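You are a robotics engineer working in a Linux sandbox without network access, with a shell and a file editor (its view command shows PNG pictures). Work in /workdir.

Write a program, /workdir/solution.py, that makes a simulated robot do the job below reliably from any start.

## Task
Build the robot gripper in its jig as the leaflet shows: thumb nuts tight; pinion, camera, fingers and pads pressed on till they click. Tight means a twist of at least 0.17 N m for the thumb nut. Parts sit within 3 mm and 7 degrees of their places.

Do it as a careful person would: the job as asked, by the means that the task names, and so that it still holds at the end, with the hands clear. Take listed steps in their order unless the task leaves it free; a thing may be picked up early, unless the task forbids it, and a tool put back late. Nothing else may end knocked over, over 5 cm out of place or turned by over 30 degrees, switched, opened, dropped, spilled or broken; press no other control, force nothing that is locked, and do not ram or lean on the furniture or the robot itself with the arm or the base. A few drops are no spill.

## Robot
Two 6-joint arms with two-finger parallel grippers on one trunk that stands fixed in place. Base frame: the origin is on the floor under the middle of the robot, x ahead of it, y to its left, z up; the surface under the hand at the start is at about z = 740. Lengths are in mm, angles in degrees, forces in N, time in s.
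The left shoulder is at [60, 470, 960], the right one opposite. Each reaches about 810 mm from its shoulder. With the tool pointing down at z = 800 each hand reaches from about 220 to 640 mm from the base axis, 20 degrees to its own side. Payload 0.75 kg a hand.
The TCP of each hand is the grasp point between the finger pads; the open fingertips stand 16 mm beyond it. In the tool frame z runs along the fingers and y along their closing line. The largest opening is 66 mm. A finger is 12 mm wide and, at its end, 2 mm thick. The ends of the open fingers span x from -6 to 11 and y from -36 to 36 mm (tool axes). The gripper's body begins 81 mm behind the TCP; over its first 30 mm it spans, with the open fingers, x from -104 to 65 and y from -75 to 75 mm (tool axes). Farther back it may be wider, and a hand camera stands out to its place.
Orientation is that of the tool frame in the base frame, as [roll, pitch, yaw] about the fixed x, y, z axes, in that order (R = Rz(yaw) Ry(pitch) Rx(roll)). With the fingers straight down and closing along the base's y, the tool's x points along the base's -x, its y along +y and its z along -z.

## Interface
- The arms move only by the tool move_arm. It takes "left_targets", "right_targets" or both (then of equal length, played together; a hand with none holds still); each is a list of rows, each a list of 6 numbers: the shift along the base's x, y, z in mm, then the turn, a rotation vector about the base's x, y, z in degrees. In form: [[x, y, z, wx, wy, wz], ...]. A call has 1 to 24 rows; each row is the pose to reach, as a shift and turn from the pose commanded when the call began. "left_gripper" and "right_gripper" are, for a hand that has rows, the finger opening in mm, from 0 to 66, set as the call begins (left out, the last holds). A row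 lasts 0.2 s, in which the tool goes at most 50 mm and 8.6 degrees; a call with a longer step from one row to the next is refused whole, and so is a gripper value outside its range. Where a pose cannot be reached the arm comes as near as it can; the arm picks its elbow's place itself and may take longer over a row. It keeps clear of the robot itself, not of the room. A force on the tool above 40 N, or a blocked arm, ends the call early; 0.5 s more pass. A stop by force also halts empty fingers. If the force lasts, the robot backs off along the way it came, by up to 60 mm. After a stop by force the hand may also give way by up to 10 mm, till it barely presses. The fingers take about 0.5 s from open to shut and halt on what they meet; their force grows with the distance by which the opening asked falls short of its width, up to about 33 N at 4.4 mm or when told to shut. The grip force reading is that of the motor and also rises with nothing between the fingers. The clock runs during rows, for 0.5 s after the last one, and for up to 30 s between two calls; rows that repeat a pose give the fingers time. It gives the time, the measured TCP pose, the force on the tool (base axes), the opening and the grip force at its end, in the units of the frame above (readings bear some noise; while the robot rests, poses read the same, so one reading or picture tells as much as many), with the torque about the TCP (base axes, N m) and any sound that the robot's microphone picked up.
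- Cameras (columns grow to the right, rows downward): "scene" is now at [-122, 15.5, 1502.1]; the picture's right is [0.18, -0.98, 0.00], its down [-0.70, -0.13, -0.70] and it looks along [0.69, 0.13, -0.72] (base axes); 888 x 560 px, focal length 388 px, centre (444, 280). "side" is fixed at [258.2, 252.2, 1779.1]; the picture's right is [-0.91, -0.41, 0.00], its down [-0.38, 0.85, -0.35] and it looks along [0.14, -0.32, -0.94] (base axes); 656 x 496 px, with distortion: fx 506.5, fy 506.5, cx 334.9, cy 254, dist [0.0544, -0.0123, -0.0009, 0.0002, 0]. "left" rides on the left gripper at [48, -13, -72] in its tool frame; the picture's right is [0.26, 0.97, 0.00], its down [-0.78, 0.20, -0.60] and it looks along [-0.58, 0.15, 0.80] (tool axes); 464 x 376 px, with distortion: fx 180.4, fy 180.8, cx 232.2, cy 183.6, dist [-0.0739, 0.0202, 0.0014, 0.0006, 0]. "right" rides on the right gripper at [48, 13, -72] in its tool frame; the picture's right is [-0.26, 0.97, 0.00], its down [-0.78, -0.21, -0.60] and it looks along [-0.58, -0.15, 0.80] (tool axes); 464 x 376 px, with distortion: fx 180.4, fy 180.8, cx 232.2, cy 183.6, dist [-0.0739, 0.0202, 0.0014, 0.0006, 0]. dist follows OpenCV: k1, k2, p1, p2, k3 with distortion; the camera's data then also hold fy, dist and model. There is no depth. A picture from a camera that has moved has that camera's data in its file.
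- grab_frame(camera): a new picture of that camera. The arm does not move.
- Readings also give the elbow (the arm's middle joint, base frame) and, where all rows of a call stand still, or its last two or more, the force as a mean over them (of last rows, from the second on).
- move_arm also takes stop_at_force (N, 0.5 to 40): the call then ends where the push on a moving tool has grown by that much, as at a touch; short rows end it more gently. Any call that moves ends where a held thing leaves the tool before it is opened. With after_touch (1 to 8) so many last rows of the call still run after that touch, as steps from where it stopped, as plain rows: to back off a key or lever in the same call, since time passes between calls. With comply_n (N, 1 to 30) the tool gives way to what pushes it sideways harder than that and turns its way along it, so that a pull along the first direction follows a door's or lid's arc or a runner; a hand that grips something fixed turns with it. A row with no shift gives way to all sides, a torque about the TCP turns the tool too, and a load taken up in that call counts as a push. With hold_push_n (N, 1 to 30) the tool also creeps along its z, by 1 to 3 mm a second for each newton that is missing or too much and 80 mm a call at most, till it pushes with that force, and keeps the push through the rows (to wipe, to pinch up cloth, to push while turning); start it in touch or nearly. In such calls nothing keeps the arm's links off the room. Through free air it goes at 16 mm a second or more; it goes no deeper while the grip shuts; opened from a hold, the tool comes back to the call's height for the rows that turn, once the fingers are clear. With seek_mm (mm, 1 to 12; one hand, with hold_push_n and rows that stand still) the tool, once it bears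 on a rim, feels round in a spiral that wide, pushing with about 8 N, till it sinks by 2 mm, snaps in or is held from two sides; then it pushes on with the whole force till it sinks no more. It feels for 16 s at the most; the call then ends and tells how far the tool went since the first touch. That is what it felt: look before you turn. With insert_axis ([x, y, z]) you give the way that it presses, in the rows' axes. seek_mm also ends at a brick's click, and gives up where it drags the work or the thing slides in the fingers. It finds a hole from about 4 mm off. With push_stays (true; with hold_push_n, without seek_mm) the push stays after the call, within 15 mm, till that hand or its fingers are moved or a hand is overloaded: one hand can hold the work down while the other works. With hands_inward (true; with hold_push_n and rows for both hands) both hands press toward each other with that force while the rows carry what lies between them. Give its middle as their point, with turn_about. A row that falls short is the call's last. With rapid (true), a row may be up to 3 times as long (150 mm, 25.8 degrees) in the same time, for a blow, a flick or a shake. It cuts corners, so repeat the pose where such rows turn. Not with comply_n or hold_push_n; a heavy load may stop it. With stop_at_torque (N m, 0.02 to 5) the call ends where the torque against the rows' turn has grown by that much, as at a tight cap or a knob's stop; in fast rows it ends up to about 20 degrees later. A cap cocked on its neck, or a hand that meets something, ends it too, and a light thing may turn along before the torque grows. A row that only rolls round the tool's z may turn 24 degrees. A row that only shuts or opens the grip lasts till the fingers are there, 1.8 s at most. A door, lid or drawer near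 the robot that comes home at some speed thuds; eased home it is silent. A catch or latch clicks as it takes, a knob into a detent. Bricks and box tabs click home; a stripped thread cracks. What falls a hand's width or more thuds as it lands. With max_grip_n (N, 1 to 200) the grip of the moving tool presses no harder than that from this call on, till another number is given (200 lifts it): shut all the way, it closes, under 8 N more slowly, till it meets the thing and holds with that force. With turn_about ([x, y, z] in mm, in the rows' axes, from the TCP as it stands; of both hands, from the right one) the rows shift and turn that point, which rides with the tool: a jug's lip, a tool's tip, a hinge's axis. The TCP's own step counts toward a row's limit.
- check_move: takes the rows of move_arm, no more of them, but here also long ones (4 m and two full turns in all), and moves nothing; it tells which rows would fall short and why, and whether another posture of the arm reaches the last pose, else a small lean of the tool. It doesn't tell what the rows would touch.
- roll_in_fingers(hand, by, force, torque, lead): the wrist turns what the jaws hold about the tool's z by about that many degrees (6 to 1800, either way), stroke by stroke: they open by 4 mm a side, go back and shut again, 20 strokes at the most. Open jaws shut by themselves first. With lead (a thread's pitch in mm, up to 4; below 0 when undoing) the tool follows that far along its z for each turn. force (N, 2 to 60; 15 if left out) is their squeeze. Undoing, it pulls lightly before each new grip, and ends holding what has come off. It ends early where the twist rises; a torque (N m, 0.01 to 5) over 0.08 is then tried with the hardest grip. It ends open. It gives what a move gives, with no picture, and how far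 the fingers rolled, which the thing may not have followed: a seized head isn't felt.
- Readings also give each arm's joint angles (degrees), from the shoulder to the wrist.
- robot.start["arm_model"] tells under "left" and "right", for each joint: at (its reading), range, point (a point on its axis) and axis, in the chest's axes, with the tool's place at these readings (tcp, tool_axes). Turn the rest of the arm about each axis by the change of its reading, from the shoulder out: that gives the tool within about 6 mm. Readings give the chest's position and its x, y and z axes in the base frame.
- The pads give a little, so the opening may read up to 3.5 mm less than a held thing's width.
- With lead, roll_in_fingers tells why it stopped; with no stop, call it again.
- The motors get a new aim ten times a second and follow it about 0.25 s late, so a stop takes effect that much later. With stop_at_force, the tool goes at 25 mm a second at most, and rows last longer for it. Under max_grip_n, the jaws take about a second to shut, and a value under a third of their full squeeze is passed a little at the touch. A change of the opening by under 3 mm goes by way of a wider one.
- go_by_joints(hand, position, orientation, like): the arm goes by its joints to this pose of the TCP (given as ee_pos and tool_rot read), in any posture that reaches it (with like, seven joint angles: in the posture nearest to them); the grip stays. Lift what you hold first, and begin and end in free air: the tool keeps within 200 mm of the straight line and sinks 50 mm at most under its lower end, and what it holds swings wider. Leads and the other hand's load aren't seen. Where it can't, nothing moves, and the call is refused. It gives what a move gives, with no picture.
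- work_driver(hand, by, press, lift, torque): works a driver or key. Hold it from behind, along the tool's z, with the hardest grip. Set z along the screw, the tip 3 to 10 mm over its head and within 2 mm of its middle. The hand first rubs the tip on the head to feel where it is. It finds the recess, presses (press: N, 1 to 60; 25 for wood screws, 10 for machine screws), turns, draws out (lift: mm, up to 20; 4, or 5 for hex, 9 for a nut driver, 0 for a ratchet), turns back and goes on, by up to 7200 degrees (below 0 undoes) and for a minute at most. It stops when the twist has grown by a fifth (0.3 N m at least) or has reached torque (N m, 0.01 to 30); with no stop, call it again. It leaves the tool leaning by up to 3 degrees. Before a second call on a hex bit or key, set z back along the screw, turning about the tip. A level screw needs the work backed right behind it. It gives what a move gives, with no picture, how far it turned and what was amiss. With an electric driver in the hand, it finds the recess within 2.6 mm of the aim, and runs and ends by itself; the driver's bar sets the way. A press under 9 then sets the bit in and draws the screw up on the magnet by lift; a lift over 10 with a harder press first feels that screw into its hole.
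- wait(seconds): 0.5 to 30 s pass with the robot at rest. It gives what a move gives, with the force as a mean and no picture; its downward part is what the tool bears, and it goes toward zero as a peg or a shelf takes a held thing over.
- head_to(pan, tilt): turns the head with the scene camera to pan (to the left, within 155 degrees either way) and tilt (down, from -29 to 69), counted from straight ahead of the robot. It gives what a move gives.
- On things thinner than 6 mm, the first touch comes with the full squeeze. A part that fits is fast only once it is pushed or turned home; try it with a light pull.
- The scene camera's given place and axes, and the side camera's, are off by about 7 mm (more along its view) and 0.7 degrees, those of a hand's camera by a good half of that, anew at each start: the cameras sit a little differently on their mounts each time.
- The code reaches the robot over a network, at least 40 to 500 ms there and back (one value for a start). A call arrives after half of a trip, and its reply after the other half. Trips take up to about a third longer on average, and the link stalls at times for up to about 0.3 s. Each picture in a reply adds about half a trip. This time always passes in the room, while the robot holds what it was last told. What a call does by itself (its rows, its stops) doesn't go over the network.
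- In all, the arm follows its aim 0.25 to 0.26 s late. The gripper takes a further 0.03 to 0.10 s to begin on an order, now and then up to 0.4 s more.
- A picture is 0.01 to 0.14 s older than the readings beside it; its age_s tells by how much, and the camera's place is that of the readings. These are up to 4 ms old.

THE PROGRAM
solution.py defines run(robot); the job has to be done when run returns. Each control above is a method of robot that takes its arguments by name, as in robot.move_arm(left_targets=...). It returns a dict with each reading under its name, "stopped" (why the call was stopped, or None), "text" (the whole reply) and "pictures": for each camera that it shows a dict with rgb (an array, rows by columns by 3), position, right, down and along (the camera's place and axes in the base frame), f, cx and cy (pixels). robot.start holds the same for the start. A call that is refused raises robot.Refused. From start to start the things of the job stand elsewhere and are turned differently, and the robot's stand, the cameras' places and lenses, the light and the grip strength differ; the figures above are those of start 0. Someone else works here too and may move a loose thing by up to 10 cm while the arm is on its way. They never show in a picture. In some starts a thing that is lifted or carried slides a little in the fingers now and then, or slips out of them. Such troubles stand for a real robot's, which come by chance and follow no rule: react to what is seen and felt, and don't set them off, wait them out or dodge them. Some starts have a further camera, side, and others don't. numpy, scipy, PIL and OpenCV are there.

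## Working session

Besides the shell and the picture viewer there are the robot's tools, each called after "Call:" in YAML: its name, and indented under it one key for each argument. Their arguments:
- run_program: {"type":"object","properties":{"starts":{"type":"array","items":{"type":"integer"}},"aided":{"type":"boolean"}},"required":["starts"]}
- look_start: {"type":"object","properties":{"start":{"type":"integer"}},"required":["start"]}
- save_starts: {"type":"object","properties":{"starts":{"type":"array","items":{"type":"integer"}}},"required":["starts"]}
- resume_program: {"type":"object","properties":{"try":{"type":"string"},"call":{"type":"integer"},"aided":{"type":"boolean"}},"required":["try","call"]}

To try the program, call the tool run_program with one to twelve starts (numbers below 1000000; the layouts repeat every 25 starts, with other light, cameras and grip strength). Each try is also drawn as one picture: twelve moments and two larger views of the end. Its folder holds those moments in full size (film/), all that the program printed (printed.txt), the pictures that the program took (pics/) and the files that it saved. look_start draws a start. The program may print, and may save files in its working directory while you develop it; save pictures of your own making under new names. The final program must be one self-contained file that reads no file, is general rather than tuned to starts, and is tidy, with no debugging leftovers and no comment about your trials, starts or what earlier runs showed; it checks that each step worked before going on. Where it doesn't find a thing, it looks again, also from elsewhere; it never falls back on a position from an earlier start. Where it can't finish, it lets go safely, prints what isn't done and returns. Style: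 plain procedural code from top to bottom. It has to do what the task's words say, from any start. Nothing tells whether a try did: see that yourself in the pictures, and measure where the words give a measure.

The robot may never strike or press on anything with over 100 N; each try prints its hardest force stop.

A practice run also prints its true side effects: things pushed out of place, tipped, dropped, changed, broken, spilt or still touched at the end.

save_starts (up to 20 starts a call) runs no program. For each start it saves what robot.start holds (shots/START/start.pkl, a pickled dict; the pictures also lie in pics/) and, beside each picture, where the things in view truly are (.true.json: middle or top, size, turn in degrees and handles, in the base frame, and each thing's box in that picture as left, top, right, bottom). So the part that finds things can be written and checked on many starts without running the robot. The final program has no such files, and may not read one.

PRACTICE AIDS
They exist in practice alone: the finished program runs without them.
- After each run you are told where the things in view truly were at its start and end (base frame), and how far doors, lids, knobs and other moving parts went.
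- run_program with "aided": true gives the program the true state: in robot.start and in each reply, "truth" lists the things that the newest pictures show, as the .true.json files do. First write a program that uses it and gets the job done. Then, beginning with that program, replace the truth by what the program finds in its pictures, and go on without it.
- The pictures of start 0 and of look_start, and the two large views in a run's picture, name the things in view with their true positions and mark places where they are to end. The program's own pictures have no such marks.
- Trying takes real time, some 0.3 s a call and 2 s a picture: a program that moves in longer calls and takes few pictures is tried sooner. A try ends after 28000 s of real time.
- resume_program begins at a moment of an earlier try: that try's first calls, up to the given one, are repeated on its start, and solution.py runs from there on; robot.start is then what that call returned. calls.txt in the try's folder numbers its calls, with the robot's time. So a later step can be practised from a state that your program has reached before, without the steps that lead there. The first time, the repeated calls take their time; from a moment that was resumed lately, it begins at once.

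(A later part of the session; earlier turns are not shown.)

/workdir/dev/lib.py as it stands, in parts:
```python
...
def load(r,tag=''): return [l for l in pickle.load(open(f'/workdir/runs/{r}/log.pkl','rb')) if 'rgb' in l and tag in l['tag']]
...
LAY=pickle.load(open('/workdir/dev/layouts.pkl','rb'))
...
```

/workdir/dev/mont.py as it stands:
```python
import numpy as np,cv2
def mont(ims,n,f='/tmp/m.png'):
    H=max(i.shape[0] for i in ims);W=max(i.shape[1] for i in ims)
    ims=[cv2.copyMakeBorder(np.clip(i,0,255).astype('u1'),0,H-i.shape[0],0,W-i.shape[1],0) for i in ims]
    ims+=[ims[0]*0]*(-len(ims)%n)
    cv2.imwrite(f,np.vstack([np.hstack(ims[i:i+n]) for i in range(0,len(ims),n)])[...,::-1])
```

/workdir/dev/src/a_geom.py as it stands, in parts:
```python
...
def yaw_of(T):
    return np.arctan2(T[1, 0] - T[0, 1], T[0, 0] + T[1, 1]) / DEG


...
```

```bash
cd /workdir && cat dev/src/e_arms.py dev/src/f_look.py dev/src/j_main.py
```

```text
# ---------------------------------------------------------------- moving the arms
#
# A joint sags under the arm's weight and sticks within a band about its aim, so each aim is
# set off by that much from the angle that is wanted. A push is asked for by a further offset.

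SAG = np.array([0, 0.15, 0.15, 1.4, 0.5, 0])
BAND = np.array([0.12, 0.85, 0.42, 0, 0.08, 0.15])
STIFFNESS = np.array([43, 105, 200, 78, 37, 10]) * DEG
MOUNTS = {"left": frame((48.6, -12.8, -73.5), turn(-31.2, -24.0, 72.4)),
          "right": frame((48.6, 12.8, -73.5), turn(-25.7, -33.4, 100.8))}
TIP = np.array([3.3, 0, 15.8])


def read_pose(hand):
    rotation = Rotation.from_euler("xyz", world.reply[hand + "_tool_rot"], degrees=True)
    return frame(world.reply[hand + "_ee_pos"], rotation.as_matrix())


def read_joints(hand):
    """The joint readings, sharpened by the finer reading of the tool's pose."""
    q = np.delete(world.reply[hand + "_joint angles"], 2) * JOINT_SIGNS[hand]
    T = chain(hand, q)[0]
    J = jacobian(hand, q, T[:3, 3])
    return q + np.linalg.solve(J.T @ J + np.eye(6), J.T @ offset(T, read_pose(hand)))


def add_arm(hand):
    q = read_joints(hand)
    arm = Record(hand=hand, side=np.sign(SHOULDERS[hand][1]), q=q, torques=weight_torques(hand, q), errors=np.zeros(15),
                 slot=new_slot(ARM_ERRORS), aim=q, bias=np.zeros((2, 6)), opening=66.0, held=None)
    world.arms.append(arm)
    arm.tool = add_body("hand", arm, np.eye(4), DRIFT)
    arm.palm = add_body(hand + " palm", arm.tool, np.eye(4), np.zeros(6))
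    arm.camera = add_body("camera", arm.tool, MOUNTS[hand], [3.2, 3.2, 3.8, 0.4, 0.4, 0.4])
    arm.tool.shape, arm.tool.halo, arm.palm.halo = fingers_shape(66), 0.6, 3.0


def other_arm(arm):
    return world.arms[arm is world.arms[0]]


def take_reply(reply):
    world.reply = reply
    for arm in world.arms:
        q = read_joints(arm.hand)
        moved = offset(chain(arm.hand, arm.q)[0], chain(arm.hand, q)[0])
        kept = 0.999 * np.exp(-np.linalg.norm(moved / [250, 250, 250, 50, 50, 50]))
        fade(arm.tool, kept)
        loosen(arm.tool, DRIFT * np.sqrt(1 - kept ** 2))
        arm.tool.local = nudged(np.eye(4), kept * offset(np.eye(4), arm.tool.local))
        arm.q, arm.torques, arm.opening = q, weight_torques(arm.hand, q), reply[arm.hand + "_opening"]
        arm.tool.shape = fingers_shape(max(round(arm.opening), 0))
    refresh()


def reset_aim(arm):
    """Makes the commanded pose the one that is read now."""
    try:
        take_reply(world.robot.go_by_joints(hand=arm.hand, position=world.reply[arm.hand + "_ee_pos"],
                                            orientation=world.reply[arm.hand + "_tool_rot"]))
    except world.robot.Refused:
        pass


def drive(arm, aims, opening=None, rest=0, pace=1.0, **options):
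    """Takes the arm's aim through a list of joint angles; tells whether it went all the way."""
    path = [arm.aim]
    for aim in aims:
        start, aim = path[-1], np.clip(aim, JOINT_LOW - [3, 3, 9, 3, 4, 3], JOINT_HIGH + 3)
        rates = [jacobian(arm.hand, q, chain(arm.hand, q)[1][3]) @ (aim - start) for q in np.linspace(start, aim, 5)]
        count = int((np.linalg.norm(np.reshape(rates, (-1, 2, 3)), axis=2) / [46, 8]).max() / pace) + 1
        path += list(np.linspace(start, aim, count + 1)[1:])
    path = path[1:] + path[-1:] * rest
    if opening is not None:
        options[arm.hand + "_gripper"] = float(np.clip(opening, 0, 66))
    for first in range(0, len(path), 24):
        begin = chain(arm.hand, arm.aim)[0]
        options[arm.hand + "_targets"] = [offset(begin, chain(arm.hand, q)[0]).tolist() for q in path[first:first + 24]]
        take_reply(world.robot.move_arm(**options))
        if world.reply["stopped"] or "out of reach" in world.reply["text"]:
            arm.aim = arm.q
            if "is now the measured one" not in world.reply["text"]:
                reset_aim(arm)
            return False
        arm.aim = path[first:first + 24][-1]
    return True


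def joints_for(arm, T):
    """The joint readings at which the tool truly has a pose, or each of many."""
    q = solve_joints(arm.hand, T @ inverse(arm.tool.local), LINKS + arm.errors[12:])
    return q - arm.errors[:6] - arm.errors[6:12] * (weight_torques(arm.hand, q) if q.ndim == 1 else arm.torques)


def joints_near(arm, T, q):
    return q + wrap(joints_for(arm, T) - q)


def pose_at(arm, q):
    return chain(arm.hand, true_joints(arm, q, arm.torques), LINKS + arm.errors[12:])[0] @ arm.tool.local


def aim_for(arm, q, way):
    """The aim that brings the joints to q when they arrive moving that way (-1 to 1)."""
    bias = (arm.bias[0] * (1 - way) + arm.bias[1] * (1 + way)) / 2
    return q - weight_torques(arm.hand, q) * SAG + BAND * way + bias


def learn_bands(arm, before):
    """Notes where the big joints came to rest, or stayed, against their aims."""
    for joint in range(3):
        low, high = (arm.aim[joint] - aim_for(arm, arm.q, way)[joint] for way in (-1, 1))
        moved = arm.q[joint] - before[joint]
        if high > 0 or (moved > 0.05 and low > 0):
            arm.bias[:, joint] += np.clip(high, -0.6, 0.6) * np.array([0.5, 1])
        elif low < 0 or moved < -0.05:
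            arm.bias[:, joint] += np.clip(low, -0.6, 0.6) * np.array([1, 0.5])
        width = np.clip(np.diff(arm.bias[:, joint])[0], -0.8 * BAND[joint], BAND[joint])
        arm.bias[:, joint] = arm.bias[:, joint].mean() + width * np.array([-0.5, 0.5])


def go(arm, stations, opening=None, rest=2, pace=1.0):
    """Takes the joints through a list of angles in free air."""
    arm.bias *= 0.5
    aims, last, way = [], arm.q, None
    for q in stations:
        before, way = way, np.clip((q - last) / 0.04, -1, 1)
        if before is None or abs(way - before) @ BAND > 0.5:
            aims.append(aim_for(arm, last, 0.8 * way))
        aims.append(aim_for(arm, q, way))
        origin, last = last, q

    # A turn of under half a degree is ignored unless it comes by way of a larger one.
    if np.linalg.norm(offset(chain(arm.hand, aims[-2])[0], chain(arm.hand, aims[-1])[0])[3:]) < 0.6:
        aims.insert(-1, aims[-1] - [0, 0, 0, 0, 0, np.copysign(1.1, way[5])])
    if not drive(arm, aims, opening, rest, pace):
        raise Trouble(f"the {arm.hand} arm was stopped on its way")
    if rest >= 2:
        learn_bands(arm, origin)


def ease(arm, step, point, tolerance, free=True):
    """Shifts a point on the tool by a few millimetres. The commanded pose does not turn, as every turn adds scatter."""
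    J = jacobian(arm.hand, arm.q, point)
    carry = J[:3, :3] / tolerance[:, None]
    swing = -J[:3, 3:] @ np.linalg.solve(J[3:, 3:], J[3:, :3]) / tolerance[:, None]
    low, high = ((aim_for(arm, arm.q, way) - arm.aim)[:3] for way in (-1, 1))
    wanted, choices = step / tolerance, []
    for way in map(np.array, itertools.product((-1, 0, 1), repeat=3)):
        slack, A = np.where(way > 0, high, low) * abs(way), swing + carry * abs(way)
        change = np.linalg.solve(A.T @ A + 0.05 * np.eye(3), A.T @ (wanted + carry @ slack))
        moved = change - np.clip(change, low, high)
        miss = swing @ change + carry @ moved - wanted
        risk = np.linalg.norm(carry, axis=0) * (change - moved) * np.where(moved, 0.03, 0.015)
        choices.append((miss @ miss + risk @ risk + 0.05 * change @ change, change))
    change = min(choices, key=lambda choice: choice[0])[1]
    (T, places, _), before = chain(arm.hand, arm.aim), arm.q
    T[:3, 3] += chain(arm.hand, arm.aim + np.r_[change, 0, 0, 0])[1][2] - places[2]
    if not drive(arm, [arm.aim + wrap(solve_joints(arm.hand, T) - arm.aim)], rest=3):
        raise Trouble(f"the {arm.hand} arm was stopped in a small step")
    if free:
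        learn_bands(arm, before)


def reach(arm, T, across=1.0, height=1.5, tilt=2.0, tries=5):
    """Brings the fingertips to a pose close by, going by the joint readings."""
    tolerance = np.array([across, across, height, tilt, tilt, tilt])
    for _ in range(tries):
        now = arm.tool.T @ frame(TIP)
        step = offset(now, T @ frame(TIP))
        if (abs(step) < tolerance).all():
            break
        if np.linalg.norm(step[:3]) > 7 or abs(step[3:]).max() > tilt:
            go(arm, [joints_near(arm, T, arm.q)], pace=0.4)
        else:
            ease(arm, step[:3], now[:3, 3], tolerance[:3])


def leaning(heading, lean, roll=0.0):
    """The tool's axes when its fingers point down and by lean toward a heading."""
    return about(2, heading) @ about(1, -np.asarray(lean)) @ np.diag([-1.0, 1, -1]) @ about(2, roll)


def heading_to(arm, point):
    return np.arctan2(point[1] - SHOULDERS[arm.hand][1], point[0] - SHOULDERS[arm.hand][0]) / DEG


def within_limits(q):
    return ((q > JOINT_LOW) & (q < JOINT_HIGH)).all(-1)


def parking(arm):
    return frame((330, 400 * arm.side, 980), leaning(-15 * arm.side, 10))


# ---------------------------------------------------------------- looking

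def snap(arm):
    view = make_view(world.robot.grab_frame(camera=arm.hand)["pictures"][arm.hand])
    view.camera, view.T = arm.camera, arm.camera.T
    return view


def in_the_way(view, body):
    """The bodies that may hide a part of this one."""
    bodies = [other for other in solid_bodies() if other is not body
              and not (other.kind.endswith("palm") and other.parent is view.camera.parent)] + [body]
    towards = np.array([apply(other.T, other.shape.middle) for other in bodies]) - view.T[:3, 3]
    away, radius = np.linalg.norm(towards, axis=1), np.array([other.shape.radius + 3 for other in bodies])
    half = np.where(radius < away, np.arcsin(np.minimum(radius / away, 1)), np.pi)
    apart = np.arccos(np.clip(unit(towards) @ unit(towards[-1]), -1, 1))
    return list(itertools.compress(bodies, (apart < half + half[-1]) & (away - radius < away[-1] + radius[-1])))


def evidence(view, body, line, reach):
    """What the edges near an outline say of the body's pose: information, pull, and how well they fit."""
    found, clear = find_edges(view, line, reach)
    J = np.c_[np.einsum("nij,nj->ni", lever(line.points, PIVOT, line.slopes), line.normal), line.contour]
    near = 1 / (1 + (found / max(reach / 3.5, 0.5)) ** 2)
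    weight = clear * near ** 1.5 * np.minimum(line.length, 6) / 3 / max(reach / 5, 0.4) ** 2
    A, g = J.T @ (J * weight[:, None]), J.T @ (weight * found)

    # Blur makes an outline look a little wider or narrower, and no model is exact.
    width = A[:6, 6] / (A[6, 6] + 1 / 0.25 ** 2)
    A, g = A[:6, :6] - np.outer(width, A[6, :6]), g[:6] - width * g[6]
    flaw = own_twists(body.T @ frame(body.shape.middle)) * np.repeat([0.08, 0.1 / body.shape.radius / DEG], 3)
    soften = np.linalg.inv(np.eye(6) + A @ flaw @ flaw.T)
    share = line.length * np.where(line.contour, 1.0, 0.5)
    return soften @ A, soften @ g, np.sqrt(clear) * (abs(found) < 1.0) @ share / share.sum()


def observe(view, body, least=0.45, keep=True):
    """Finds a body near where it is expected and, if it fits well enough, takes that in. Returns the fit."""
    view.T = view.camera.T
    if not in_picture(view, project(view, apply(body.T, body.shape.corners))[0]).any():
        return None
    others = in_the_way(view, body)
    line = outline(view, body, others)
    if line.length.sum() < 25:
        return None
    memory, step = remember(), np.zeros(len(world.cov))
    H = body.J - view.camera.J
    S = H @ world.cov @ H.T + 1e-8 * np.eye(6)
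    J = np.einsum("nij,nj->ni", lever(line.points, PIVOT, line.slopes), line.normal)
    if np.sqrt(np.mean(dot(J @ S, J))) > 1.2:
        wanted = inverse(view.T) @ search(view, body, line, np.linalg.cholesky(S) * 1.3) @ body.T
        for _ in range(3):
            motion = view.camera.T @ wanted @ inverse(body.T)
            step += world.cov @ H.T @ np.linalg.solve(S + 1e-3 * np.eye(6), offset(frame(PIVOT), motion @ frame(PIVOT)))
            correct(memory, step)
    for reach in (4, 3, 2, 1.5):
        view.T, H = view.camera.T, body.J - view.camera.J
        line = outline(view, body, others, line.index if reach in (3, 1.5) else None)
        if line.length.sum() < 20:
            fit = 0.0
            break
        A, g, fit = evidence(view, body, line, reach)
        gain = world.cov @ H.T @ np.linalg.inv(np.eye(6) + A @ H @ world.cov @ H.T)
        step = gain @ (g + A @ H @ step)
        correct(memory, step)
    if keep and fit >= least:
        world.cov = world.cov - gain @ A @ (H @ world.cov)
        world.cov = (world.cov + world.cov.T) / 2
    else:
        correct(memory, 0 * step)
    view.T = view.camera.T
    return fit


def find_jig():
    """Finds the jig, the one large wooden thing on the table, with the head camera."""
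    view = snap_scene()
    red, green, blue = view.soft.transpose(2, 0, 1) + 1
    rows, columns = np.nonzero((red > 1.45 * blue) & (green > 1.2 * blue) & (red < 1.5 * green) & (red > 70))
    spots = on_level(view, np.c_[columns, rows], TABLE + 7)[:, :2]
    counts, xs, ys = np.histogram2d(*spots.T, bins=[np.arange(300, 720, 10), np.arange(-400, 400, 10)])
    ix, iy = np.unravel_index(cv2.blur(np.minimum(counts, 4), (23, 11)).argmax(), counts.shape)
    suppose(world.jig, None, standing(xs[ix] + 5, ys[iy] + 5, TABLE, -90), [15, 15, 0.3, 0.02, 0.02, 6])
    return observe(view, world.jig), observe(view, world.housing)


def snap_scene():
    view = make_view(world.robot.grab_frame(camera="scene")["pictures"]["scene"])
    view.camera = world.eye
    world.head.local = view.T
    refresh()
    view.T = world.eye.T
    return view


def wake_up(robot):
    world.robot, world.reply = robot, robot.start
    world.bodies, world.arms, world.cov = [], [], np.zeros((0, 0))
    for hand in SHOULDERS:
        add_arm(hand)
    world.head = add_body("head", None, np.eye(4), np.zeros(6))
    world.eye = add_body("camera", world.head, np.eye(4), [6, 6, 10, 0.6, 0.6, 0.6])
    world.table = add_body("table", None, np.eye(4), np.zeros(6))
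    world.jig = add_body("jig", None, frame(PIVOT), np.zeros(6))
    world.housing = add_body("housing", world.jig, frame((0, 0, 7)), [0.2, 0.2, 0.05, 0.02, 0.02, 0.1])
    world.jig.built = world.housing.built = True
    world.parts = [add_body(kind, world.table, frame(PIVOT), np.zeros(6)) for kind in KINDS]
    for part in world.parts:
        part.known = False


KINDS = ["battery", "controller", "servo", "deck", "pinion", "blue rack", "orange rack", "spacer", "spacer", "roller", "roller", "cover", "palm camera", "thumb nut", "thumb nut", "blue finger", "orange finger", "blue pad", "orange pad"]
```

```bash
cd /workdir && cat dev/src/g_find.py dev/harness.py dev/survey_exp.py dev/t_find.py
```

```text
# ---------------------------------------------------------------- finding parts by colour and shape

def tints(view):
    """Each pixel's red against green and green against blue, and its brightness, as logarithms."""
    red, green, blue = np.log(view.soft + 8).transpose(2, 0, 1)
    return np.dstack([red - green, green - blue]), green


def table_tint(view):
    pixels = np.mgrid[5:view.rgb.shape[1]:8, 5:view.rgb.shape[0]:8].reshape(2, -1).T
    spots = on_level(view, pixels, TABLE)
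    shown = on_table(spots, 50) & unhidden(view, spots, [arm.tool for arm in world.arms])
    return np.median(tints(view)[0][pixels[shown, 1], pixels[shown, 0]], 0)


def on_table(points, margin=0.0):
    """Whether points lie over the part of the table that is in front of the leaflet."""
    ahead, aside, _ = (points - world.jig.T[:3, 3]).T
    return (ahead > margin - 330) & (ahead < np.where(abs(aside) > 300, 300, 190) - margin) & (abs(aside) < 610 - margin)


def colours(view):
    """For each stuff, the pixels that may show it."""
    if view.colours is None:
        tint, light = tints(view)
        u, w = (tint - view.camera.tint).transpose(2, 0, 1)
        hue, strength = np.arctan2(w, u) / DEG, np.hypot(u, w)
        warmth = cv2.GaussianBlur(u + w, (0, 0), 0.9)
        table = ((abs(warmth) < 0.05) & (strength < 0.15)) * np.exp(light - 5) + 1e-4
        dark = light < cv2.blur(light * table, (51, 51)) / cv2.blur(table, (51, 51)) - 0.52
        found = {name: (hue > low) & (hue < high) & (strength > least) for name, low, high, least in (
            ("red", -15, 24, 0.33), ("orange", 24, 58, 0.38), ("brass", 60, 100, 0.36),
            ("green", 105, 175, 0.2), ("blue", -165, -100, 0.2))}
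        vivid = cv2.dilate((strength > 0.33).astype(np.uint8), np.ones((5, 5))) > 0
        pale = (warmth > 0.065) & ~vivid & ~dark
        view.colours = dict(found, yellow=found["brass"], black=dark & (strength < 0.3) & ~found["green"], white=pale, steel=pale)
    return view.colours


def stuffs_of(kind):
    return {solid[0] for solid in shape_of(kind).solids}


def colour_mask(view, kind):
    return np.any([colours(view)[stuff] for stuff in stuffs_of(kind)], 0).astype(np.uint8)


def paint(view, shape, T, canvas=None, corner=(0, 0)):
    """Fills the pixels that a shape covers."""
    canvas = np.zeros(view.rgb.shape[:2], np.uint8) if canvas is None else canvas
    pixels = np.rint((project(view, apply(T, shape.probes))[0] - corner) * 8).astype(np.int32)
    for members in shape.members:
        cv2.fillConvexPoly(canvas, cv2.convexHull(pixels[members]), 1, cv2.LINE_8, 3)
    return canvas


def grown(mask, pixels):
    return cv2.dilate(mask, cv2.getStructuringElement(cv2.MORPH_ELLIPSE, (2 * pixels + 1,) * 2))


def keep_view(view):
    """Ties a picture to the camera's present pose, and notes which pixels the robot hides."""
    covered = None
    for body in solid_bodies():
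        if body.shape.solids[0][0] == "robot" and body.parent is not view.camera.parent:
            if project(view, apply(body.T, body.shape.middle))[1] > 20:
                covered = paint(view, body.shape, body.T, covered)
    view.open = 1 - grown(covered, 3)
    view.camera = Record(T=view.T, J=0, parent=world.table, tint=view.camera.tint)
    return view


def overlap(view, kind, T):
    """How well a part at a pose fills a patch of its colour, from 0 to 1, and how many of its pixels show."""
    shape = shape_of(kind)
    pixels, depth = project(view, apply(T, shape.corners))
    if in_picture(view, pixels).mean() < 0.6 or depth.min() < 20:
        return 0.0, 0
    (left, top), (right, bottom) = np.maximum(pixels.min(0) - 6, 0).astype(int), (pixels.max(0) + 7).astype(int)
    window = np.s_[top:bottom, left:right]
    mask, shown = colour_mask(view, kind)[window], view.open[window]
    whole = paint(view, shape, T, np.zeros_like(mask), (left, top))
    inside, around = whole & shown, (grown(whole, 3) - grown(whole, 1)) & shown
    if inside.sum() < 0.6 * whole.sum() or not around.any():
        return 0.0, 0
    return mask[inside > 0].mean() * (1 - mask[around > 0].mean()), inside.sum()


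def floor_under(view, pixel):
    """The height of the table or of the work where a pixel looks."""
    eye, spot = view.T[:3, 3], on_level(view, pixel, TABLE)
    share = min(cast(body.shape, body.T, eye, spot)[0][0] for body in solid_bodies() if body.built)
    return eye[2] + min(share, 1) * (TABLE - eye[2])


def guesses_in(view, kind, rests):
    """Poses at which a part would cover one of the patches of its colour."""
    shape, mask = shape_of(kind), colour_mask(view, kind) & view.open
    _, _, stats, centres = cv2.connectedComponentsWithStats(cv2.morphologyEx(mask, cv2.MORPH_CLOSE, np.ones((2, 2))))
    for area, centre, rest in ((a, c, r) for a, c in zip(stats[1:, 4], centres[1:] - 0.5) if a > 20 for r in rests):
        floor = floor_under(view, centre)
        level = floor + apply(rest, shape.middle)[2]
        spot = on_level(view, centre, level)[0]
        if not on_table(spot) or np.linalg.norm(spot - view.T[:3, 3]) > 420:
            continue
        if not 0.2 < area / (paint(view, shape, standing(*spot[:2], floor) @ rest).sum() + 1) < 2.5:
            continue
        tried = []
        for yaw in range(0, max(SYMMETRY.get(kind, 360), 1) if abs(rest[2, 2]) > 0.99 else 360, 15):
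            T = standing(*spot[:2], floor, yaw) @ rest
            for _ in range(2):
                moments = cv2.moments(paint(view, shape, T) & view.open, True)
                if moments["m00"]:
                    T[:3, 3] += spot - on_level(view, np.array([moments["m10"], moments["m01"]]) / moments["m00"], level)[0]
            tried.append((overlap(view, kind, T)[0], T))
        scores = np.array([score for score, _ in tried])
        peaks = (scores >= np.roll(scores, 1)) & (scores >= np.roll(scores, -1)) & (scores > max(scores.max() - 0.1, 0.25))
        yield from sorted(itertools.compress(tried, peaks), key=lambda guess: -guess[0])[:4]


def apart(kind, A, B):
    """The distance and the angle between two poses of a part, leaving out turns that make no difference."""
    period, middle = SYMMETRY.get(kind, 360), shape_of(kind).middle
    between = inverse(A) @ B
    return np.linalg.norm(apply(between, middle) - middle), np.hypot(tilt_of(between), period and wrap(yaw_of(between), period))


def try_guess(views, part, T):
    """Fits a part to the pictures that show it best, from a guess; gives a score from 0 to 1."""
    views = sorted((view for view in views if overlap(view, part.kind, T)[1]), key=lambda view: -overlap(view, part.kind, T)[1])[:4]
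    up = abs(T[2, :3])
    suppose(part, world.table, T, np.r_[2.5 - 1.8 * up, (0.3 if up[2] > 0.99 else 3) + 5 * up])
    fits = []
    for view in views:
        fits.append(observe(view, part, 0.25) or 0.0)
        loosen(part, [0.7, 0.7, 0.3, 0.1, 0.1, 0.5])
    scores, weights = np.array([overlap(view, part.kind, part.T) for view in views]).reshape(-1, 2).T
    weights = np.sqrt(weights)
    return (scores + fits) @ weights / (2 * weights.sum() + 0.3 * weights.max(initial=1))


def identify(views, parts, fallen=False):
    """Looks for parts in kept pictures, and marks those that it finds as known."""
    found = []
    for part in parts:
        part.known = False
    for kind, part in {part.kind: part for part in parts}.items():
        rests, tried = rests_of(kind)[:None if fallen else 1], []
        for _, T in sorted((guess for view in views for guess in guesses_in(view, kind, rests)), key=lambda guess: -guess[0]):
            fresh = all(np.any(np.array(apart(kind, T, old)) > [8, 20]) for old in tried)
            if fresh and len(tried) < (40 if fallen else 14) and has_room(part, T):
                tried.append(T)
                found.append((try_guess(views, part, T) - 0.03 * (T[2, 2] < 0.9), kind, part.T))
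    for score, kind, T in sorted(found, key=lambda item: -item[0]):
        part = next((part for part in parts if part.kind == kind and not part.known), None)
        if part and score > (0.4 if kind == "roller" else 0.55) and has_room(part, T):
            part.known, part.score = True, score
            suppose(part, world.table, T, [1.5, 1.5, 0.5, 0.2, 0.2, 2])
    return found


def has_room(part, T):
    others = [body for body in solid_bodies() if body is not part and body.shape.solids[0][0] != "robot"]
    return clearance(part.shape, T, others, 0) > -2.5 and not any(
        gaps(body.shape, apply(inverse(body.T) @ T, [part.shape.middle])).min() < 0 for body in others)


"""development wrapper: logs calls, saves pictures with the state of the filter"""
import sys,time,traceback
sys.path.insert(0,'/workdir/dev')
import lib
from lib import *
cv2.setNumThreads(1)
LF=open('log.txt','w');PF=open('pics.pks','wb');MOVES=[];NP=[0]
def log(*a): print(f"[{world.reply['time_s']:.0f}]",*a,file=LF,flush=True)
lib.log=log
_snap,_drive,_observe=lib.snap,lib.drive,lib.observe
TAG=['']
def scene_state(): return [(b.kind,b.T.copy(),b.parent.opening if b.kind=='hand' else None) for b in solid_bodies()]
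def snap(arm):
    v=_snap(arm)
    pickle.dump(dict(jpg=cv2.imencode('.jpg',v.rgb[...,::-1],[cv2.IMWRITE_JPEG_QUALITY,98,cv2.IMWRITE_JPEG_SAMPLING_FACTOR,cv2.IMWRITE_JPEG_SAMPLING_FACTOR_444])[1],f=v.f,c=v.c,dist=v.dist,T=v.T,tool=arm.tool.T,op=arm.opening,cam=arm.hand,tag=TAG[0],n=NP[0],t=world.reply['time_s'],bodies=scene_state()),PF);PF.flush()
    v.n=NP[0];NP[0]+=1;return v
def drive(arm,aims,*a,**k):
    q0,a0=arm.q,arm.aim;r=_drive(arm,aims,*a,**k);MOVES.append(dict(h=arm.hand,q0=q0,a0=a0,aim=arm.aim,q=arm.q,tag=TAG[0],t=world.reply['time_s'],pose=read_pose(arm.hand),args=(a,k),bias=arm.bias.copy(),reply={x:y for x,y in world.reply.items() if x not in('pictures','truth')}))
    if not r:log('SHORT',world.reply['text'])
    return r
def observe(view,body,*a,**k):
    T=inverse(view.camera.T)@body.T;f=_observe(view,body,*a,**k)
    if f is not None and k.get('keep',True):
        B=view.camera.T@T;log('   obs',getattr(view,'n','-'),getattr(view.camera.parent.parent,'hand','s')[0],body.kind,round(f,2),offset(B,body.T))
    return f
lib.snap,lib.drive,lib.observe=snap,drive,observe
def guarded(f):
    def run(robot):
        try:f(robot)
        except Exception:print(traceback.format_exc()[-600:]);log(traceback.format_exc())
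        finally:pickle.dump(MOVES,open('moves.pkl','wb'));log('cpu',round(time.process_time()))
    return run
import sys
sys.path.insert(0,'/workdir/dev')
from harness import *
@guarded
def run(robot):
    wake_up(robot)
    for arm in world.arms:
        reset_aim(arm);observe(snap(arm),arm.tool);go(arm,[joints_for(arm,parking(arm))],30,3);observe(snap(arm),arm.tool)
    find_jig()
    for arm in world.arms:
        c=world.jig.T[:3,3];TAG[0]='jig'
        for dh,le,ro,back,z in((0,25,0,70,150),(-45,45,0,50,140),(0,40,90,20,150),(30,45,170,10,150),(45,45,0,50,140),(0,15,0,130,130)):
            h=heading_to(arm,c);q=joints_for(arm,frame(c+about(2,h+dh/2)@[-back,0,z],leaning(h+dh,le,ro)))
            if not within_limits(q):continue
            go(arm,[q],66,rest=3);v=snap(arm);observe(v,world.housing);observe(v,world.jig)
        TAG[0]='survey'
        for x,y,le in((-230,60,-12),(-230,250,-12),(-230,440,-12),(-50,420,-5),(-50,240,0)):
            p=c+[x,y*arm.side,140];T=frame(p,leaning(0,le));q=joints_for(arm,T)
            if not within_limits(q):log('limits',q);continue
            go(arm,[q]);v=snap(arm);observe(v,world.housing);observe(v,world.jig)
        TAG[0]='fine'
        h=heading_to(arm,c)
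        c=SHOULDERS[arm.hand]*[1,1,0]+about(2,h)@[680,0,740]
        for dh,le in((0,30),(0,40),(-35,50),(35,45)):
            T=frame(c+[0,0,110],leaning(h+dh,le));q=joints_for(arm,T)
            go(arm,[joints_for(arm,raised(T,40))],rest=0);go(arm,[joints_for(arm,raised(T,12))],pace=.4);E=[]
            for z in (12,8,5,3,1.5,0):
                now=arm.tool.T@frame(TIP);G=raised(T,z)@frame(TIP)
                if z<12:ease(arm,offset(now,G)[:3],now[:3,3],np.array([.2,.2,1.]))
                E.append(about(2,-h)@offset(G,arm.tool.T@frame(TIP))[:3])
            log(arm.hand[0],q[[1,2,4]].round(),*np.round(E,1))
        go(arm,[joints_for(arm,raised(T,60)),joints_for(arm,parking(arm))])
import sys,time;sys.path.insert(0,'/workdir/dev')
from lib import *
def offline(r,tags=('survey',)):
    s=int(r.split('start')[1]);wake_up(Record(start=pickle.load(open(f'/workdir/shots/{s%25}/start.pkl','rb'))))
    P=list(stream(r));suppose(world.jig,None,[T for k,T,o in P[-1]['bodies'] if k=='jig'][0],np.zeros(6));V=[];tint={}
    for p in P:
        if p['tag'] not in tags:continue
        v=pview(p);v.T=world.jig.T@inverse([T for k,T,o in p['bodies'] if k=='jig'][0])@v.T
        if p['cam'] not in tint:tint[p['cam']]=np.median(tints(v)[0][20:120].reshape(-1,2),0)
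        v.camera=Record(T=v.T,J=0,parent=world.table,tint=tint[p['cam']]);v.open=1-grown(paint(pview(p),phand(p).shape,p['tool']),3);V.append(v)
    for a in world.arms:a.tool.known=a.palm.known=False
    return s,V
if __name__=='__main__':
  for r in sys.argv[1:]:
    s,V=offline(r);t=time.time();F=identify(V,world.parts);TP=true_parts(s);o=[]
    for p in world.parts:
        if not p.known:o.append(f'{p.kind}:MISSING({max([f[0] for f in F if f[1]==p.kind and has_room(p,f[2])],default=0):.2f})');continue
        e=min([apart(p.kind,p.T,T) for k,T in TP if k==p.kind],default=(0,0))
        rival=max([f[0] for f in F if (f[1]==p.kind and all(np.any(np.array(apart(p.kind,f[2],q.T))>[6,15]) for q in world.parts if q.kind==p.kind)) or (f[1]!=p.kind and np.linalg.norm(f[2][:3,3]-p.T[:3,3])<15)],default=0)
        o.append(f"{p.kind.split()[-1][:4]} {p.score*100:.0f}/{rival*100:.0f}"+(f' WRONG{np.round(e)}' if e[0]>12 or e[1]>6 or 'fing' in p.kind and abs(yaw_of(p.T)+90)>45 else ''))
    print(r,round(time.time()-t),'s',', '.join(o))
    pickle.dump((world.jig.T,[(p.kind,p.T,p.known) for p in world.parts]),open(f'/workdir/dev/world{s%25}.pkl','wb'))
```

```bash
cd /workdir && cat dev/lib.py; cat solution.py; ls runs | tail -30; df -h /workdir | tail -1
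```

```text
import os,glob,pickle,sys
os.environ.setdefault('OPENBLAS_NUM_THREADS','1')
for _f in sorted(glob.glob('/workdir/dev/src/*.py')): exec(compile(open(_f).read(),_f,'exec'))
from mont import mont
np.set_printoptions(precision=2,suppress=True,linewidth=200)
def load(r,tag=''): return [l for l in pickle.load(open(f'/workdir/runs/{r}/log.pkl','rb')) if 'rgb' in l and tag in l['tag']]
def overlay(view,show,bodies=None,k=3,crop=None,gain=1.,pad=12):
    L=[outline(view,b,bodies or show) for b in show]
    H,W=view.rgb.shape[:2]
    if crop=='auto' and len(L[0].pixels):
        P=L[0].pixels;lo=np.maximum(P.min(0)-pad,0).astype(int);hi=np.minimum(P.max(0)+pad,[W,H]).astype(int);crop=(*lo,*hi);k=k/max(hi-lo)
    elif crop=='auto':crop=None;k=k/W
    x0,y0,x1,y1=crop or (0,0,W,H)
    im=cv2.resize(np.clip(255*(view.rgb[y0:y1,x0:x1]/255.)**(1/gain),0,255).astype('u1'),None,fx=k,fy=k,interpolation=cv2.INTER_CUBIC)
    for l,c in zip(L,itertools.cycle([(0,255,0),(255,0,255),(0,255,255),(255,0,0)])):
        for p,n,s in zip(l.pixels,l.normal,l.length):
            t=np.array([n[1],-n[0]])*s*.25;a,b=[tuple((((p+d-[x0,y0]+.5)*k-.5)*16).astype(int)) for d in (t,-t)]
            cv2.line(im,a,b,c,1,cv2.LINE_AA,4)
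    return im
def grid(im,x0,y0,x1,y1,k,step=10,gain=1.):
    o=cv2.resize((255*(im[y0:y1,x0:x1]/255.)**(1/gain)).astype('u1'),None,fx=k,fy=k,interpolation=cv2.INTER_CUBIC)
    for x in range(-(-x0//step)*step,x1,step):
        X=int((x-x0+.5)*k);cv2.line(o,(X,0),(X,6),(255,0,0));cv2.putText(o,str(x),(X-10,17),0,.35,(255,0,0))
    for y in range(-(-y0//step)*step,y1,step):
        Y=int((y-y0+.5)*k);cv2.line(o,(0,Y),(6,Y),(255,0,0));cv2.putText(o,str(y),(8,Y+4),0,.35,(255,0,0))
    return o
def tool(l,h): return frame(l['r'][h+'_ee_pos'],Rotation.from_euler('xyz',l['r'][h+'_tool_rot'],degrees=True).as_matrix())
def pview(p):
    return Record(rgb=p['rgb'],soft=cv2.GaussianBlur(p['rgb'].astype(np.float32),(0,0),.6),distances=None,colours=None,T=p['T'],f=p['f'],c=p['c'],dist=p['dist'])
def pics(r,tag=''): return [p for p in pickle.load(open(f'/workdir/runs/{r}/pics.pkl','rb')) if tag in p['tag']]
def phand(p): return Record(kind='hand',shape=fingers_shape(round(p['op'])),T=p['tool'],halo=.7)
def upright(p,c,r=30,n=360,gain=1.,up=UP):
    """virtual pinhole view aimed at c, covering +-r mm"""
    v=pview(p);z=unit(np.array(c,float)-v.T[:3,3]);x=unit(np.cross(z,up));y=np.cross(z,x);g=np.linspace(-r,r,n)
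    u=project(v,c+g[None,:,None]*x+g[:,None,None]*y)[0].astype('f4')
    return 255*(cv2.remap(p['rgb'],u[...,0],u[...,1],cv2.INTER_CUBIC)/255.)**(1/gain)
def ortho(p,T,z,x0,x1,y0,y1,k=8,Tc=None):
    v=pview(p);X,Y=np.meshgrid(np.arange(x0*k,x1*k)/k,np.arange(y1*k,y0*k,-1)/k)
    u=project(v,apply(T,np.dstack([X,Y,X*0+z])))[0].astype('f4');return cv2.remap(p['rgb'],u[...,0],u[...,1],cv2.INTER_CUBIC)
LAY=pickle.load(open('/workdir/dev/layouts.pkl','rb'))
def truth(s,n):
    t=min([t for k,t in LAY[n] if k==s%25],key=lambda t:t['centre'][0]);return standing(*t['centre'][:2],740,t['yaw'])

def shown(p,bodies,c=None,r=30,n=360,gain=1.,others=(),col=None):
    """upright close-up with outlines of bodies"""
    v=pview(p) if isinstance(p,dict) else p;b=bodies[0]
    if c is None:c=apply(b.T,b.shape.middle)
    e=v.T[:3,3];z=unit(np.array(c,float)-e);x=unit(np.cross(z,UP));y=np.cross(z,x);g=np.linspace(-r,r,n)
    u=project(v,c+g[None,:,None]*x+g[:,None,None]*y)[0].astype('f4')
    im=(255*(cv2.remap(v.rgb,u[...,0],u[...,1],cv2.INTER_CUBIC)/255.)**(1/gain)).astype('u1');D=np.linalg.norm(c-e)
    for b,cl in zip(bodies,itertools.cycle(col or [(0,255,0),(255,0,255),(0,255,255),(255,0,0)])):
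        l=outline(v,b,list(bodies)+list(others),None);Q=l.points-e;Q=Q/(Q@z)[:,None]*D
        for a in np.c_[Q@x,Q@y]:
            if abs(a).max()<r:cv2.circle(im,tuple(((a+r)/(2*r)*(n-1)*16).astype(int)),14,cl,-1,cv2.LINE_AA,4)
    return im
def stream(r,want=None):
    f=open(glob.glob(f'/workdir/runs/{r}/pics.pks')[0],'rb')
    while True:
        try:p=pickle.load(f)
        except Exception:return
        if want is None or p['n'] in want:p['rgb']=cv2.imdecode(p.pop('jpg'),1)[...,::-1].copy();yield p
def pbodies(p): return [Record(kind=k,T=T,shape=fingers_shape(max(round(o),0)) if k=='hand' else shape_of(k),halo=.6 if k=='hand' else -.08) for k,T,o in p['bodies'] if k!=p['cam']+' palm']
NAMES={'servo motor':'servo','motor controller':'controller','battery pack':'battery','guide deck':'deck','slotted cover':'cover','orange rack bar':'orange rack','blue rack bar':'blue rack','steel roller':'roller','cover spacer':'spacer','brass pinion':'pinion','thumb nut':'thumb nut','palm camera':'palm camera','orange finger':'orange finger'}
def true_parts(s):
    return [(k,standing(*t['centre'][:2],740,t['yaw'])@frame((28,-5,0) if 'rack' in k else (0,0,0))) for n,k in NAMES.items() for j,t in LAY[n] if j==s%25]
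import sys
sys.path.insert(0,'/workdir/dev')
from harness import *
@guarded
def run(robot):
    wake_up(robot)
    for arm in world.arms:
        reset_aim(arm);go(arm,[joints_for(arm,parking(arm))],30,3)
    h=43;c=SHOULDERS[arm.hand]*[1,1,0]+about(2,h)@[680,0,880]
    go(arm,[joints_for(arm,frame(c,leaning(h,33)))])
    def step(tag,q):
        T=chain(arm.hand,q)[0];q0,a0=arm.q,arm.aim;t=world.reply['time_s']
        try:take_reply(robot.go_by_joints(hand=arm.hand,position=T[:3,3].tolist(),orientation=Rotation.from_matrix(T[:3,:3]).as_euler('xyz',degrees=True).tolist(),like=np.insert(q*JOINT_SIGNS[arm.hand],2,0).tolist()))
        except robot.Refused as e:log(tag,e);return
        arm.aim=q;MOVES.append(dict(h=arm.hand,q0=q0,a0=a0,aim=q,q=arm.q,tag=tag,dt=world.reply['time_s']-t))
    def sh(d):return solve_joints(arm.hand,nudged(chain(arm.hand,arm.aim)[0],np.r_[about(2,h)@np.array(d,float),0,0,0]))
    for k in range(3):step('zero',arm.aim)
    log(world.reply['text'][:500],[m['dt'] for m in MOVES[-3:]])
    for k in range(10):step('r+',sh((.3,0,0)))
    for k in range(10):step('r-',sh((-.3,0,0)))
    for k in range(12):step('5+',arm.aim+[0,0,0,0,.06,0])
    for k in range(12):step('5-',arm.aim-[0,0,0,0,.06,0])
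    for k in range(10):step('5alt',arm.aim+[0,0,0,0,2*(-1)**k,0])
    for k in range(8):step('big',arm.aim+np.array([3,-3,3,20,10,20])*(-1)**k)
    log([m['dt'] for m in MOVES[-10:]])
006_start5
006_start7
007_start0
007_start2
008_start0
008_start1
008_start21
008_start3
008_start5
008_start7
009_start7
010_start0
010_start1
010_start21
010_start3
010_start5
011_start3
012_start3
013_start3
014_start1
014_start12
014_start7
015_start2
016_start0
016_start13
016_start18
016_start5
016_start9
017_start3
018_start3
/dev/vda        252G  2.5G   79G   4% /
```

View /workdir/dev/leaflet.png

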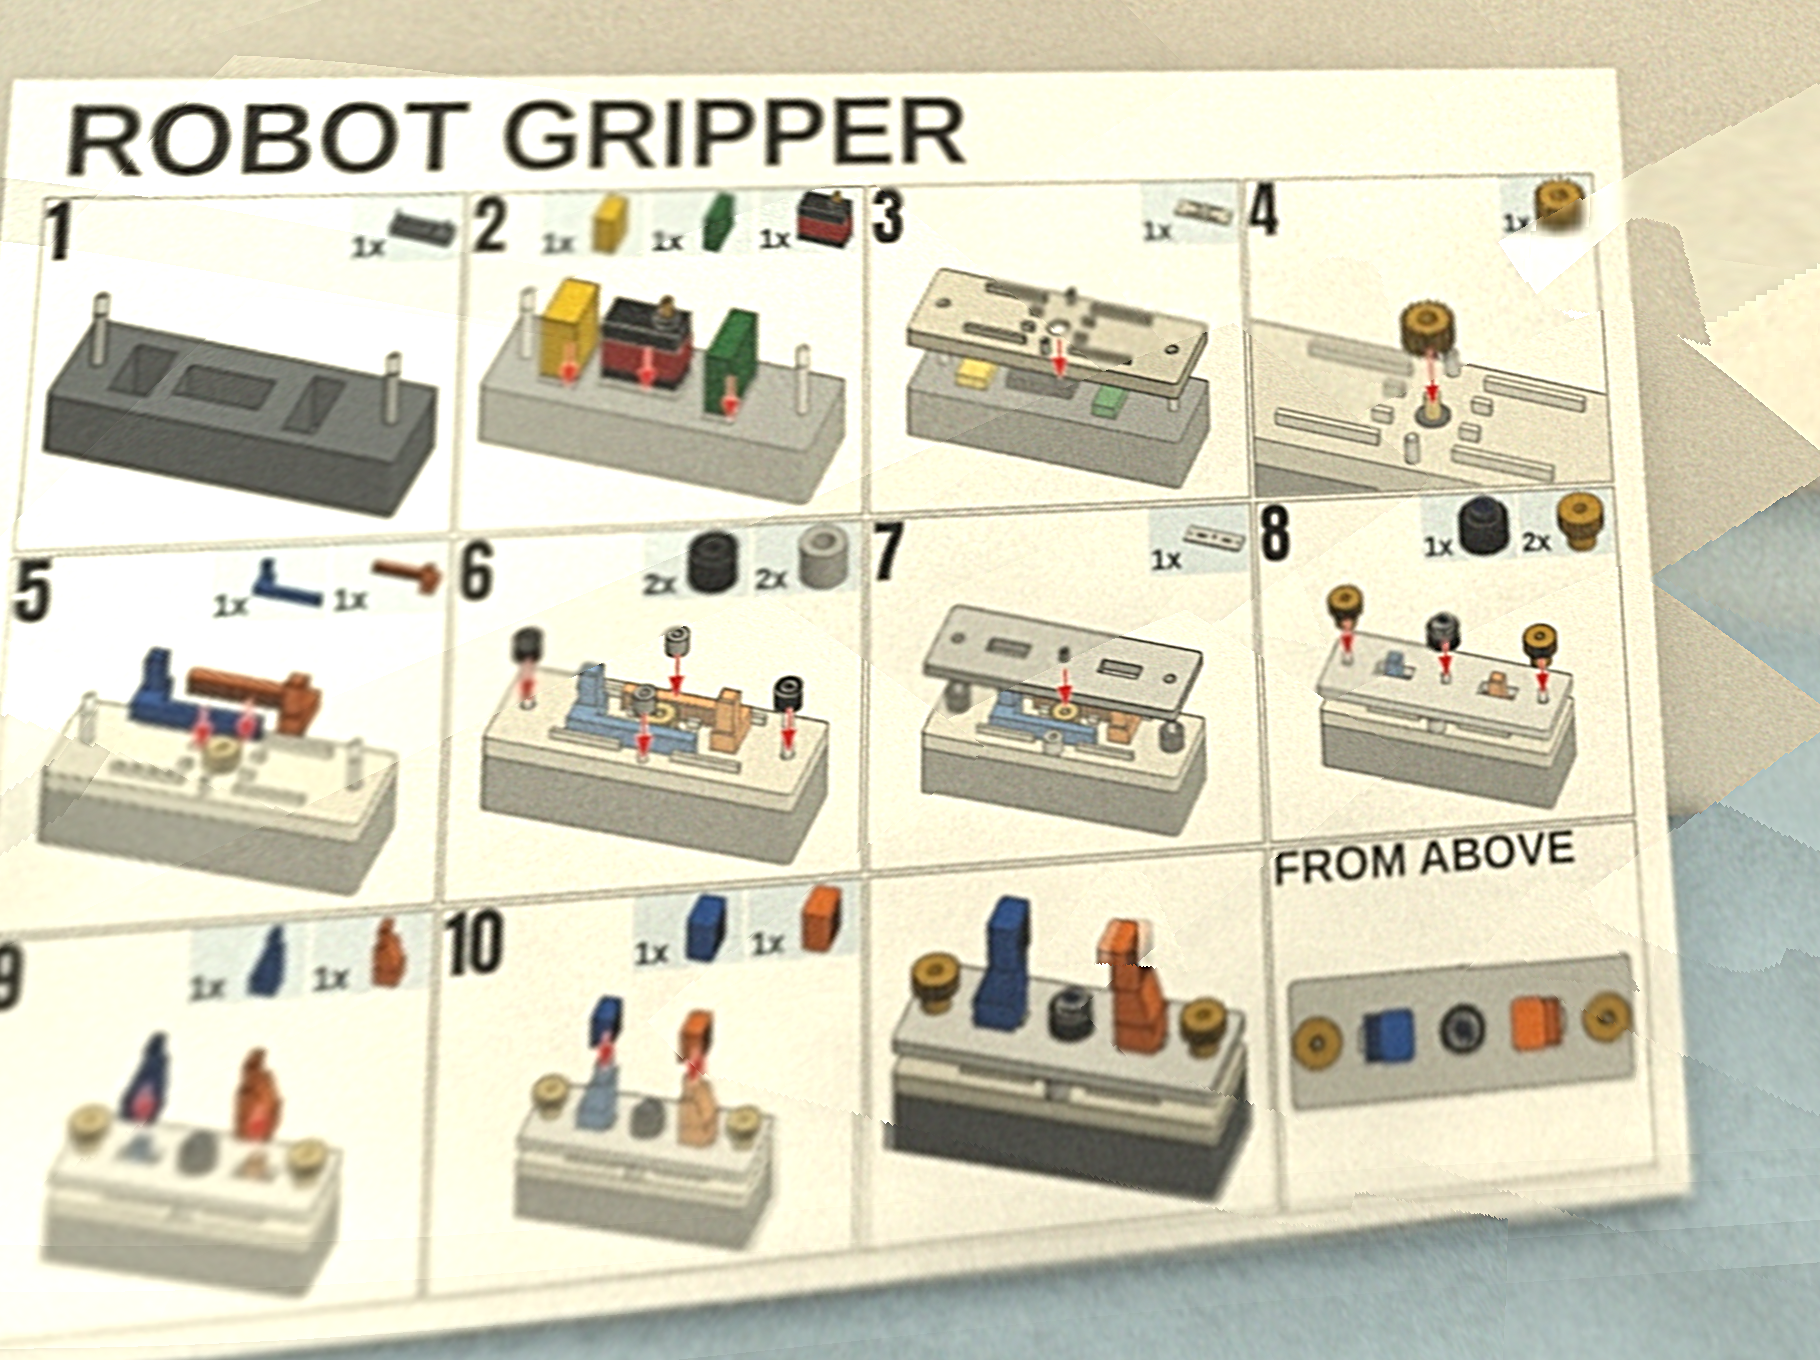

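View /workdir/start0/pics/000_scene.png

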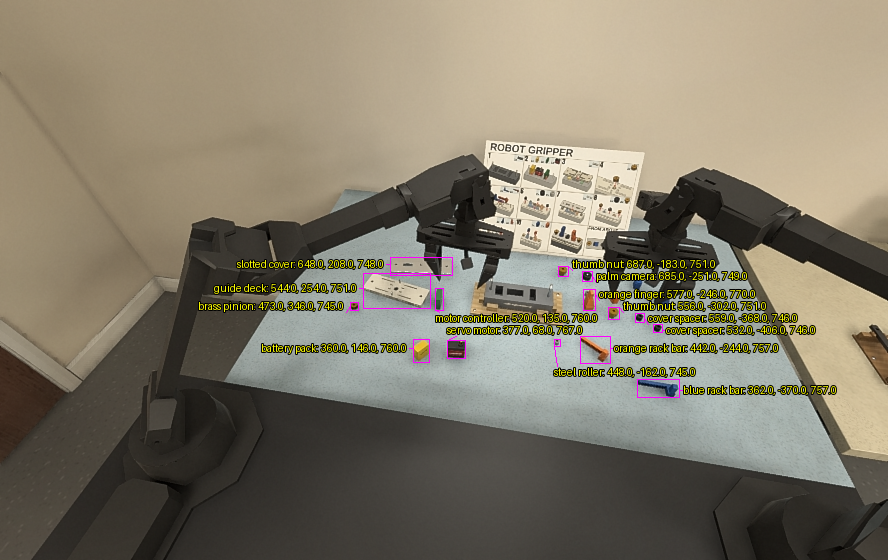

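```bash
cd /workdir && python -c "
import sys;sys.path.insert(0,'dev')
from lib import *
for n,L in LAY.items():
    A=np.array([[*t['centre'],t['yaw']] for k,t in L]);print(n,len(L),A.min(0),A.max(0),'left share',(A[:,1]>0).mean().round(2),L[0][1].get('size'))
for s in (0,2,5):
    J,P=pickle.load(open(f'dev/world{s}.pkl','rb'));print(s,J[:3,3].round(),round(yaw_of(J),1),[(k,*T[:2,3].round().astype(int).tolist(),round(yaw_of(T))) for k,T,kn in P if kn])
"; cat dev/mont.py
```

```text
servo motor 25 [ 340.   20.  767. -127.] [459. 253. 767. -56.] left share 1.0 [40.0, 20.0, 55.0]
motor controller 25 [ 311.  135.  760. -127.] [521. 343. 760. -59.] left share 1.0 [14.0, 38.0, 40.0]
battery pack 25 [ 309.  146.  760. -128.] [551. 432. 760. -54.] left share 1.0 [18.0, 32.0, 40.0]
guide deck 25 [ 512.  155.  751. -121.] [573. 351. 751. -78.] left share 1.0 [170.0, 58.0, 22.0]
slotted cover 25 [ 624.  160.  748. -129.] [701. 356. 748. -69.] left share 1.0 [170.0, 58.0, 16.0]
orange rack bar 25 [ 316. -244.  757. -125.] [459. -37. 757. -53.] left share 0.0 [70.0, 24.0, 34.0]
steel roller 50 [ 381. -302.  745. -117.] [641. -12. 745. -52.] left share 0.0 [12.0, 12.0, 11.0]
cover spacer 50 [ 383. -441.  746. -127.] [ 639. -129.  746.  -50.] left share 0.0 [16.0, 16.0, 13.0]
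blue rack bar 25 [ 308. -382.  757. -122.] [ 473. -148.  757.  -63.] left share 0.0 [70.0, 24.0, 34.0]
brass pinion 25 [ 334.  216.  745. -129.] [590. 505. 745. -53.] left share 1.0 [17.0, 17.0, 11.0]
thumb nut 50 [ 456. -310.  751. -126.] [712. -21. 751. -56.] left share 0.0 [24.0, 24.0, 22.0]
palm camera 25 [ 555. -267.  749. -121.] [692. -38. 749. -71.] left share 0.0 [24.0, 24.0, 19.0]
orange finger 25 [ 480. -385.  770. -127.] [ 620. -145.  770.  -57.] left share 0.0 [22.0, 22.0, 60.0]
0 [556. -60. 740.] -89.5 [('battery', 361, 149, 52), ('controller', 519, 139, 92), ('servo', 376, 72, -82), ('deck', 543, 258, 79), ('pinion', 472, 350, 1), ('blue rack', 361, -394, -90), ('orange rack', 425, -260, -125), ('spacer', 537, -401, 1), ('spacer', 563, -363, 0), ('roller', 450, -158, 0), ('cover', 645, 214, 97), ('palm camera', 687, -244, 0), ('thumb nut', 559, -296, 1), ('blue finger', 617, -429, -94), ('orange finger', 579, -240, -79), ('blue pad', 679, -374, 82), ('orange pad', 615, -307, 111)]
2 [549. -67. 740.] -90.4 [('battery', 344, 274, 105), ('controller', 394, 216, 95), ('servo', 411, 156, -106), ('deck', 518, 160, 92), ('pinion', 558, 314, 0), ('blue rack', 430, -391, -111), ('orange rack', 317, -231, -62), ('spacer', 501, -419, 0), ('spacer', 626, -322, -1), ('roller', 445, -212, 1), ('roller', 411, -124, 0), ('cover', 656, 245, 71), ('palm camera', 612, -223, 0), ('thumb nut', 549, -257, 0), ('blue finger', 645, -407, -118), ('orange finger', 571, -387, -94), ('blue pad', 625, -283, 66), ('orange pad', 567, -337, 82)]
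5 [556.  45. 740.] -88.7 [('battery', 350, 384, 127), ('controller', 342, 230, 95), ('deck', 528, 274, 103), ('pinion', 556, 437, 1), ('orange rack', 399, -131, -90), ('spacer', 474, -179, 0), ('spacer', 550, -300, 0), ('roller', 532, -147, 0), ('roller', 484, -147, -1), ('cover', 652, 323, 89), ('palm camera', 661, -129, 0), ('thumb nut', 469, -54, 3), ('thumb nut', 612, -109, -1), ('blue finger', 729, -251, -41), ('orange finger', 574, -189, -94), ('blue pad', 333, -171, 80)]
import numpy as np,cv2
def mont(ims,n,f='/tmp/m.png'):
    H=max(i.shape[0] for i in ims);W=max(i.shape[1] for i in ims)
    ims=[cv2.copyMakeBorder(np.clip(i,0,255).astype('u1'),0,H-i.shape[0],0,W-i.shape[1],0) for i in ims]
    ims+=[ims[0]*0]*(-len(ims)%n)
    cv2.imwrite(f,np.vstack([np.hstack(ims[i:i+n]) for i in range(0,len(ims),n)])[...,::-1])
```

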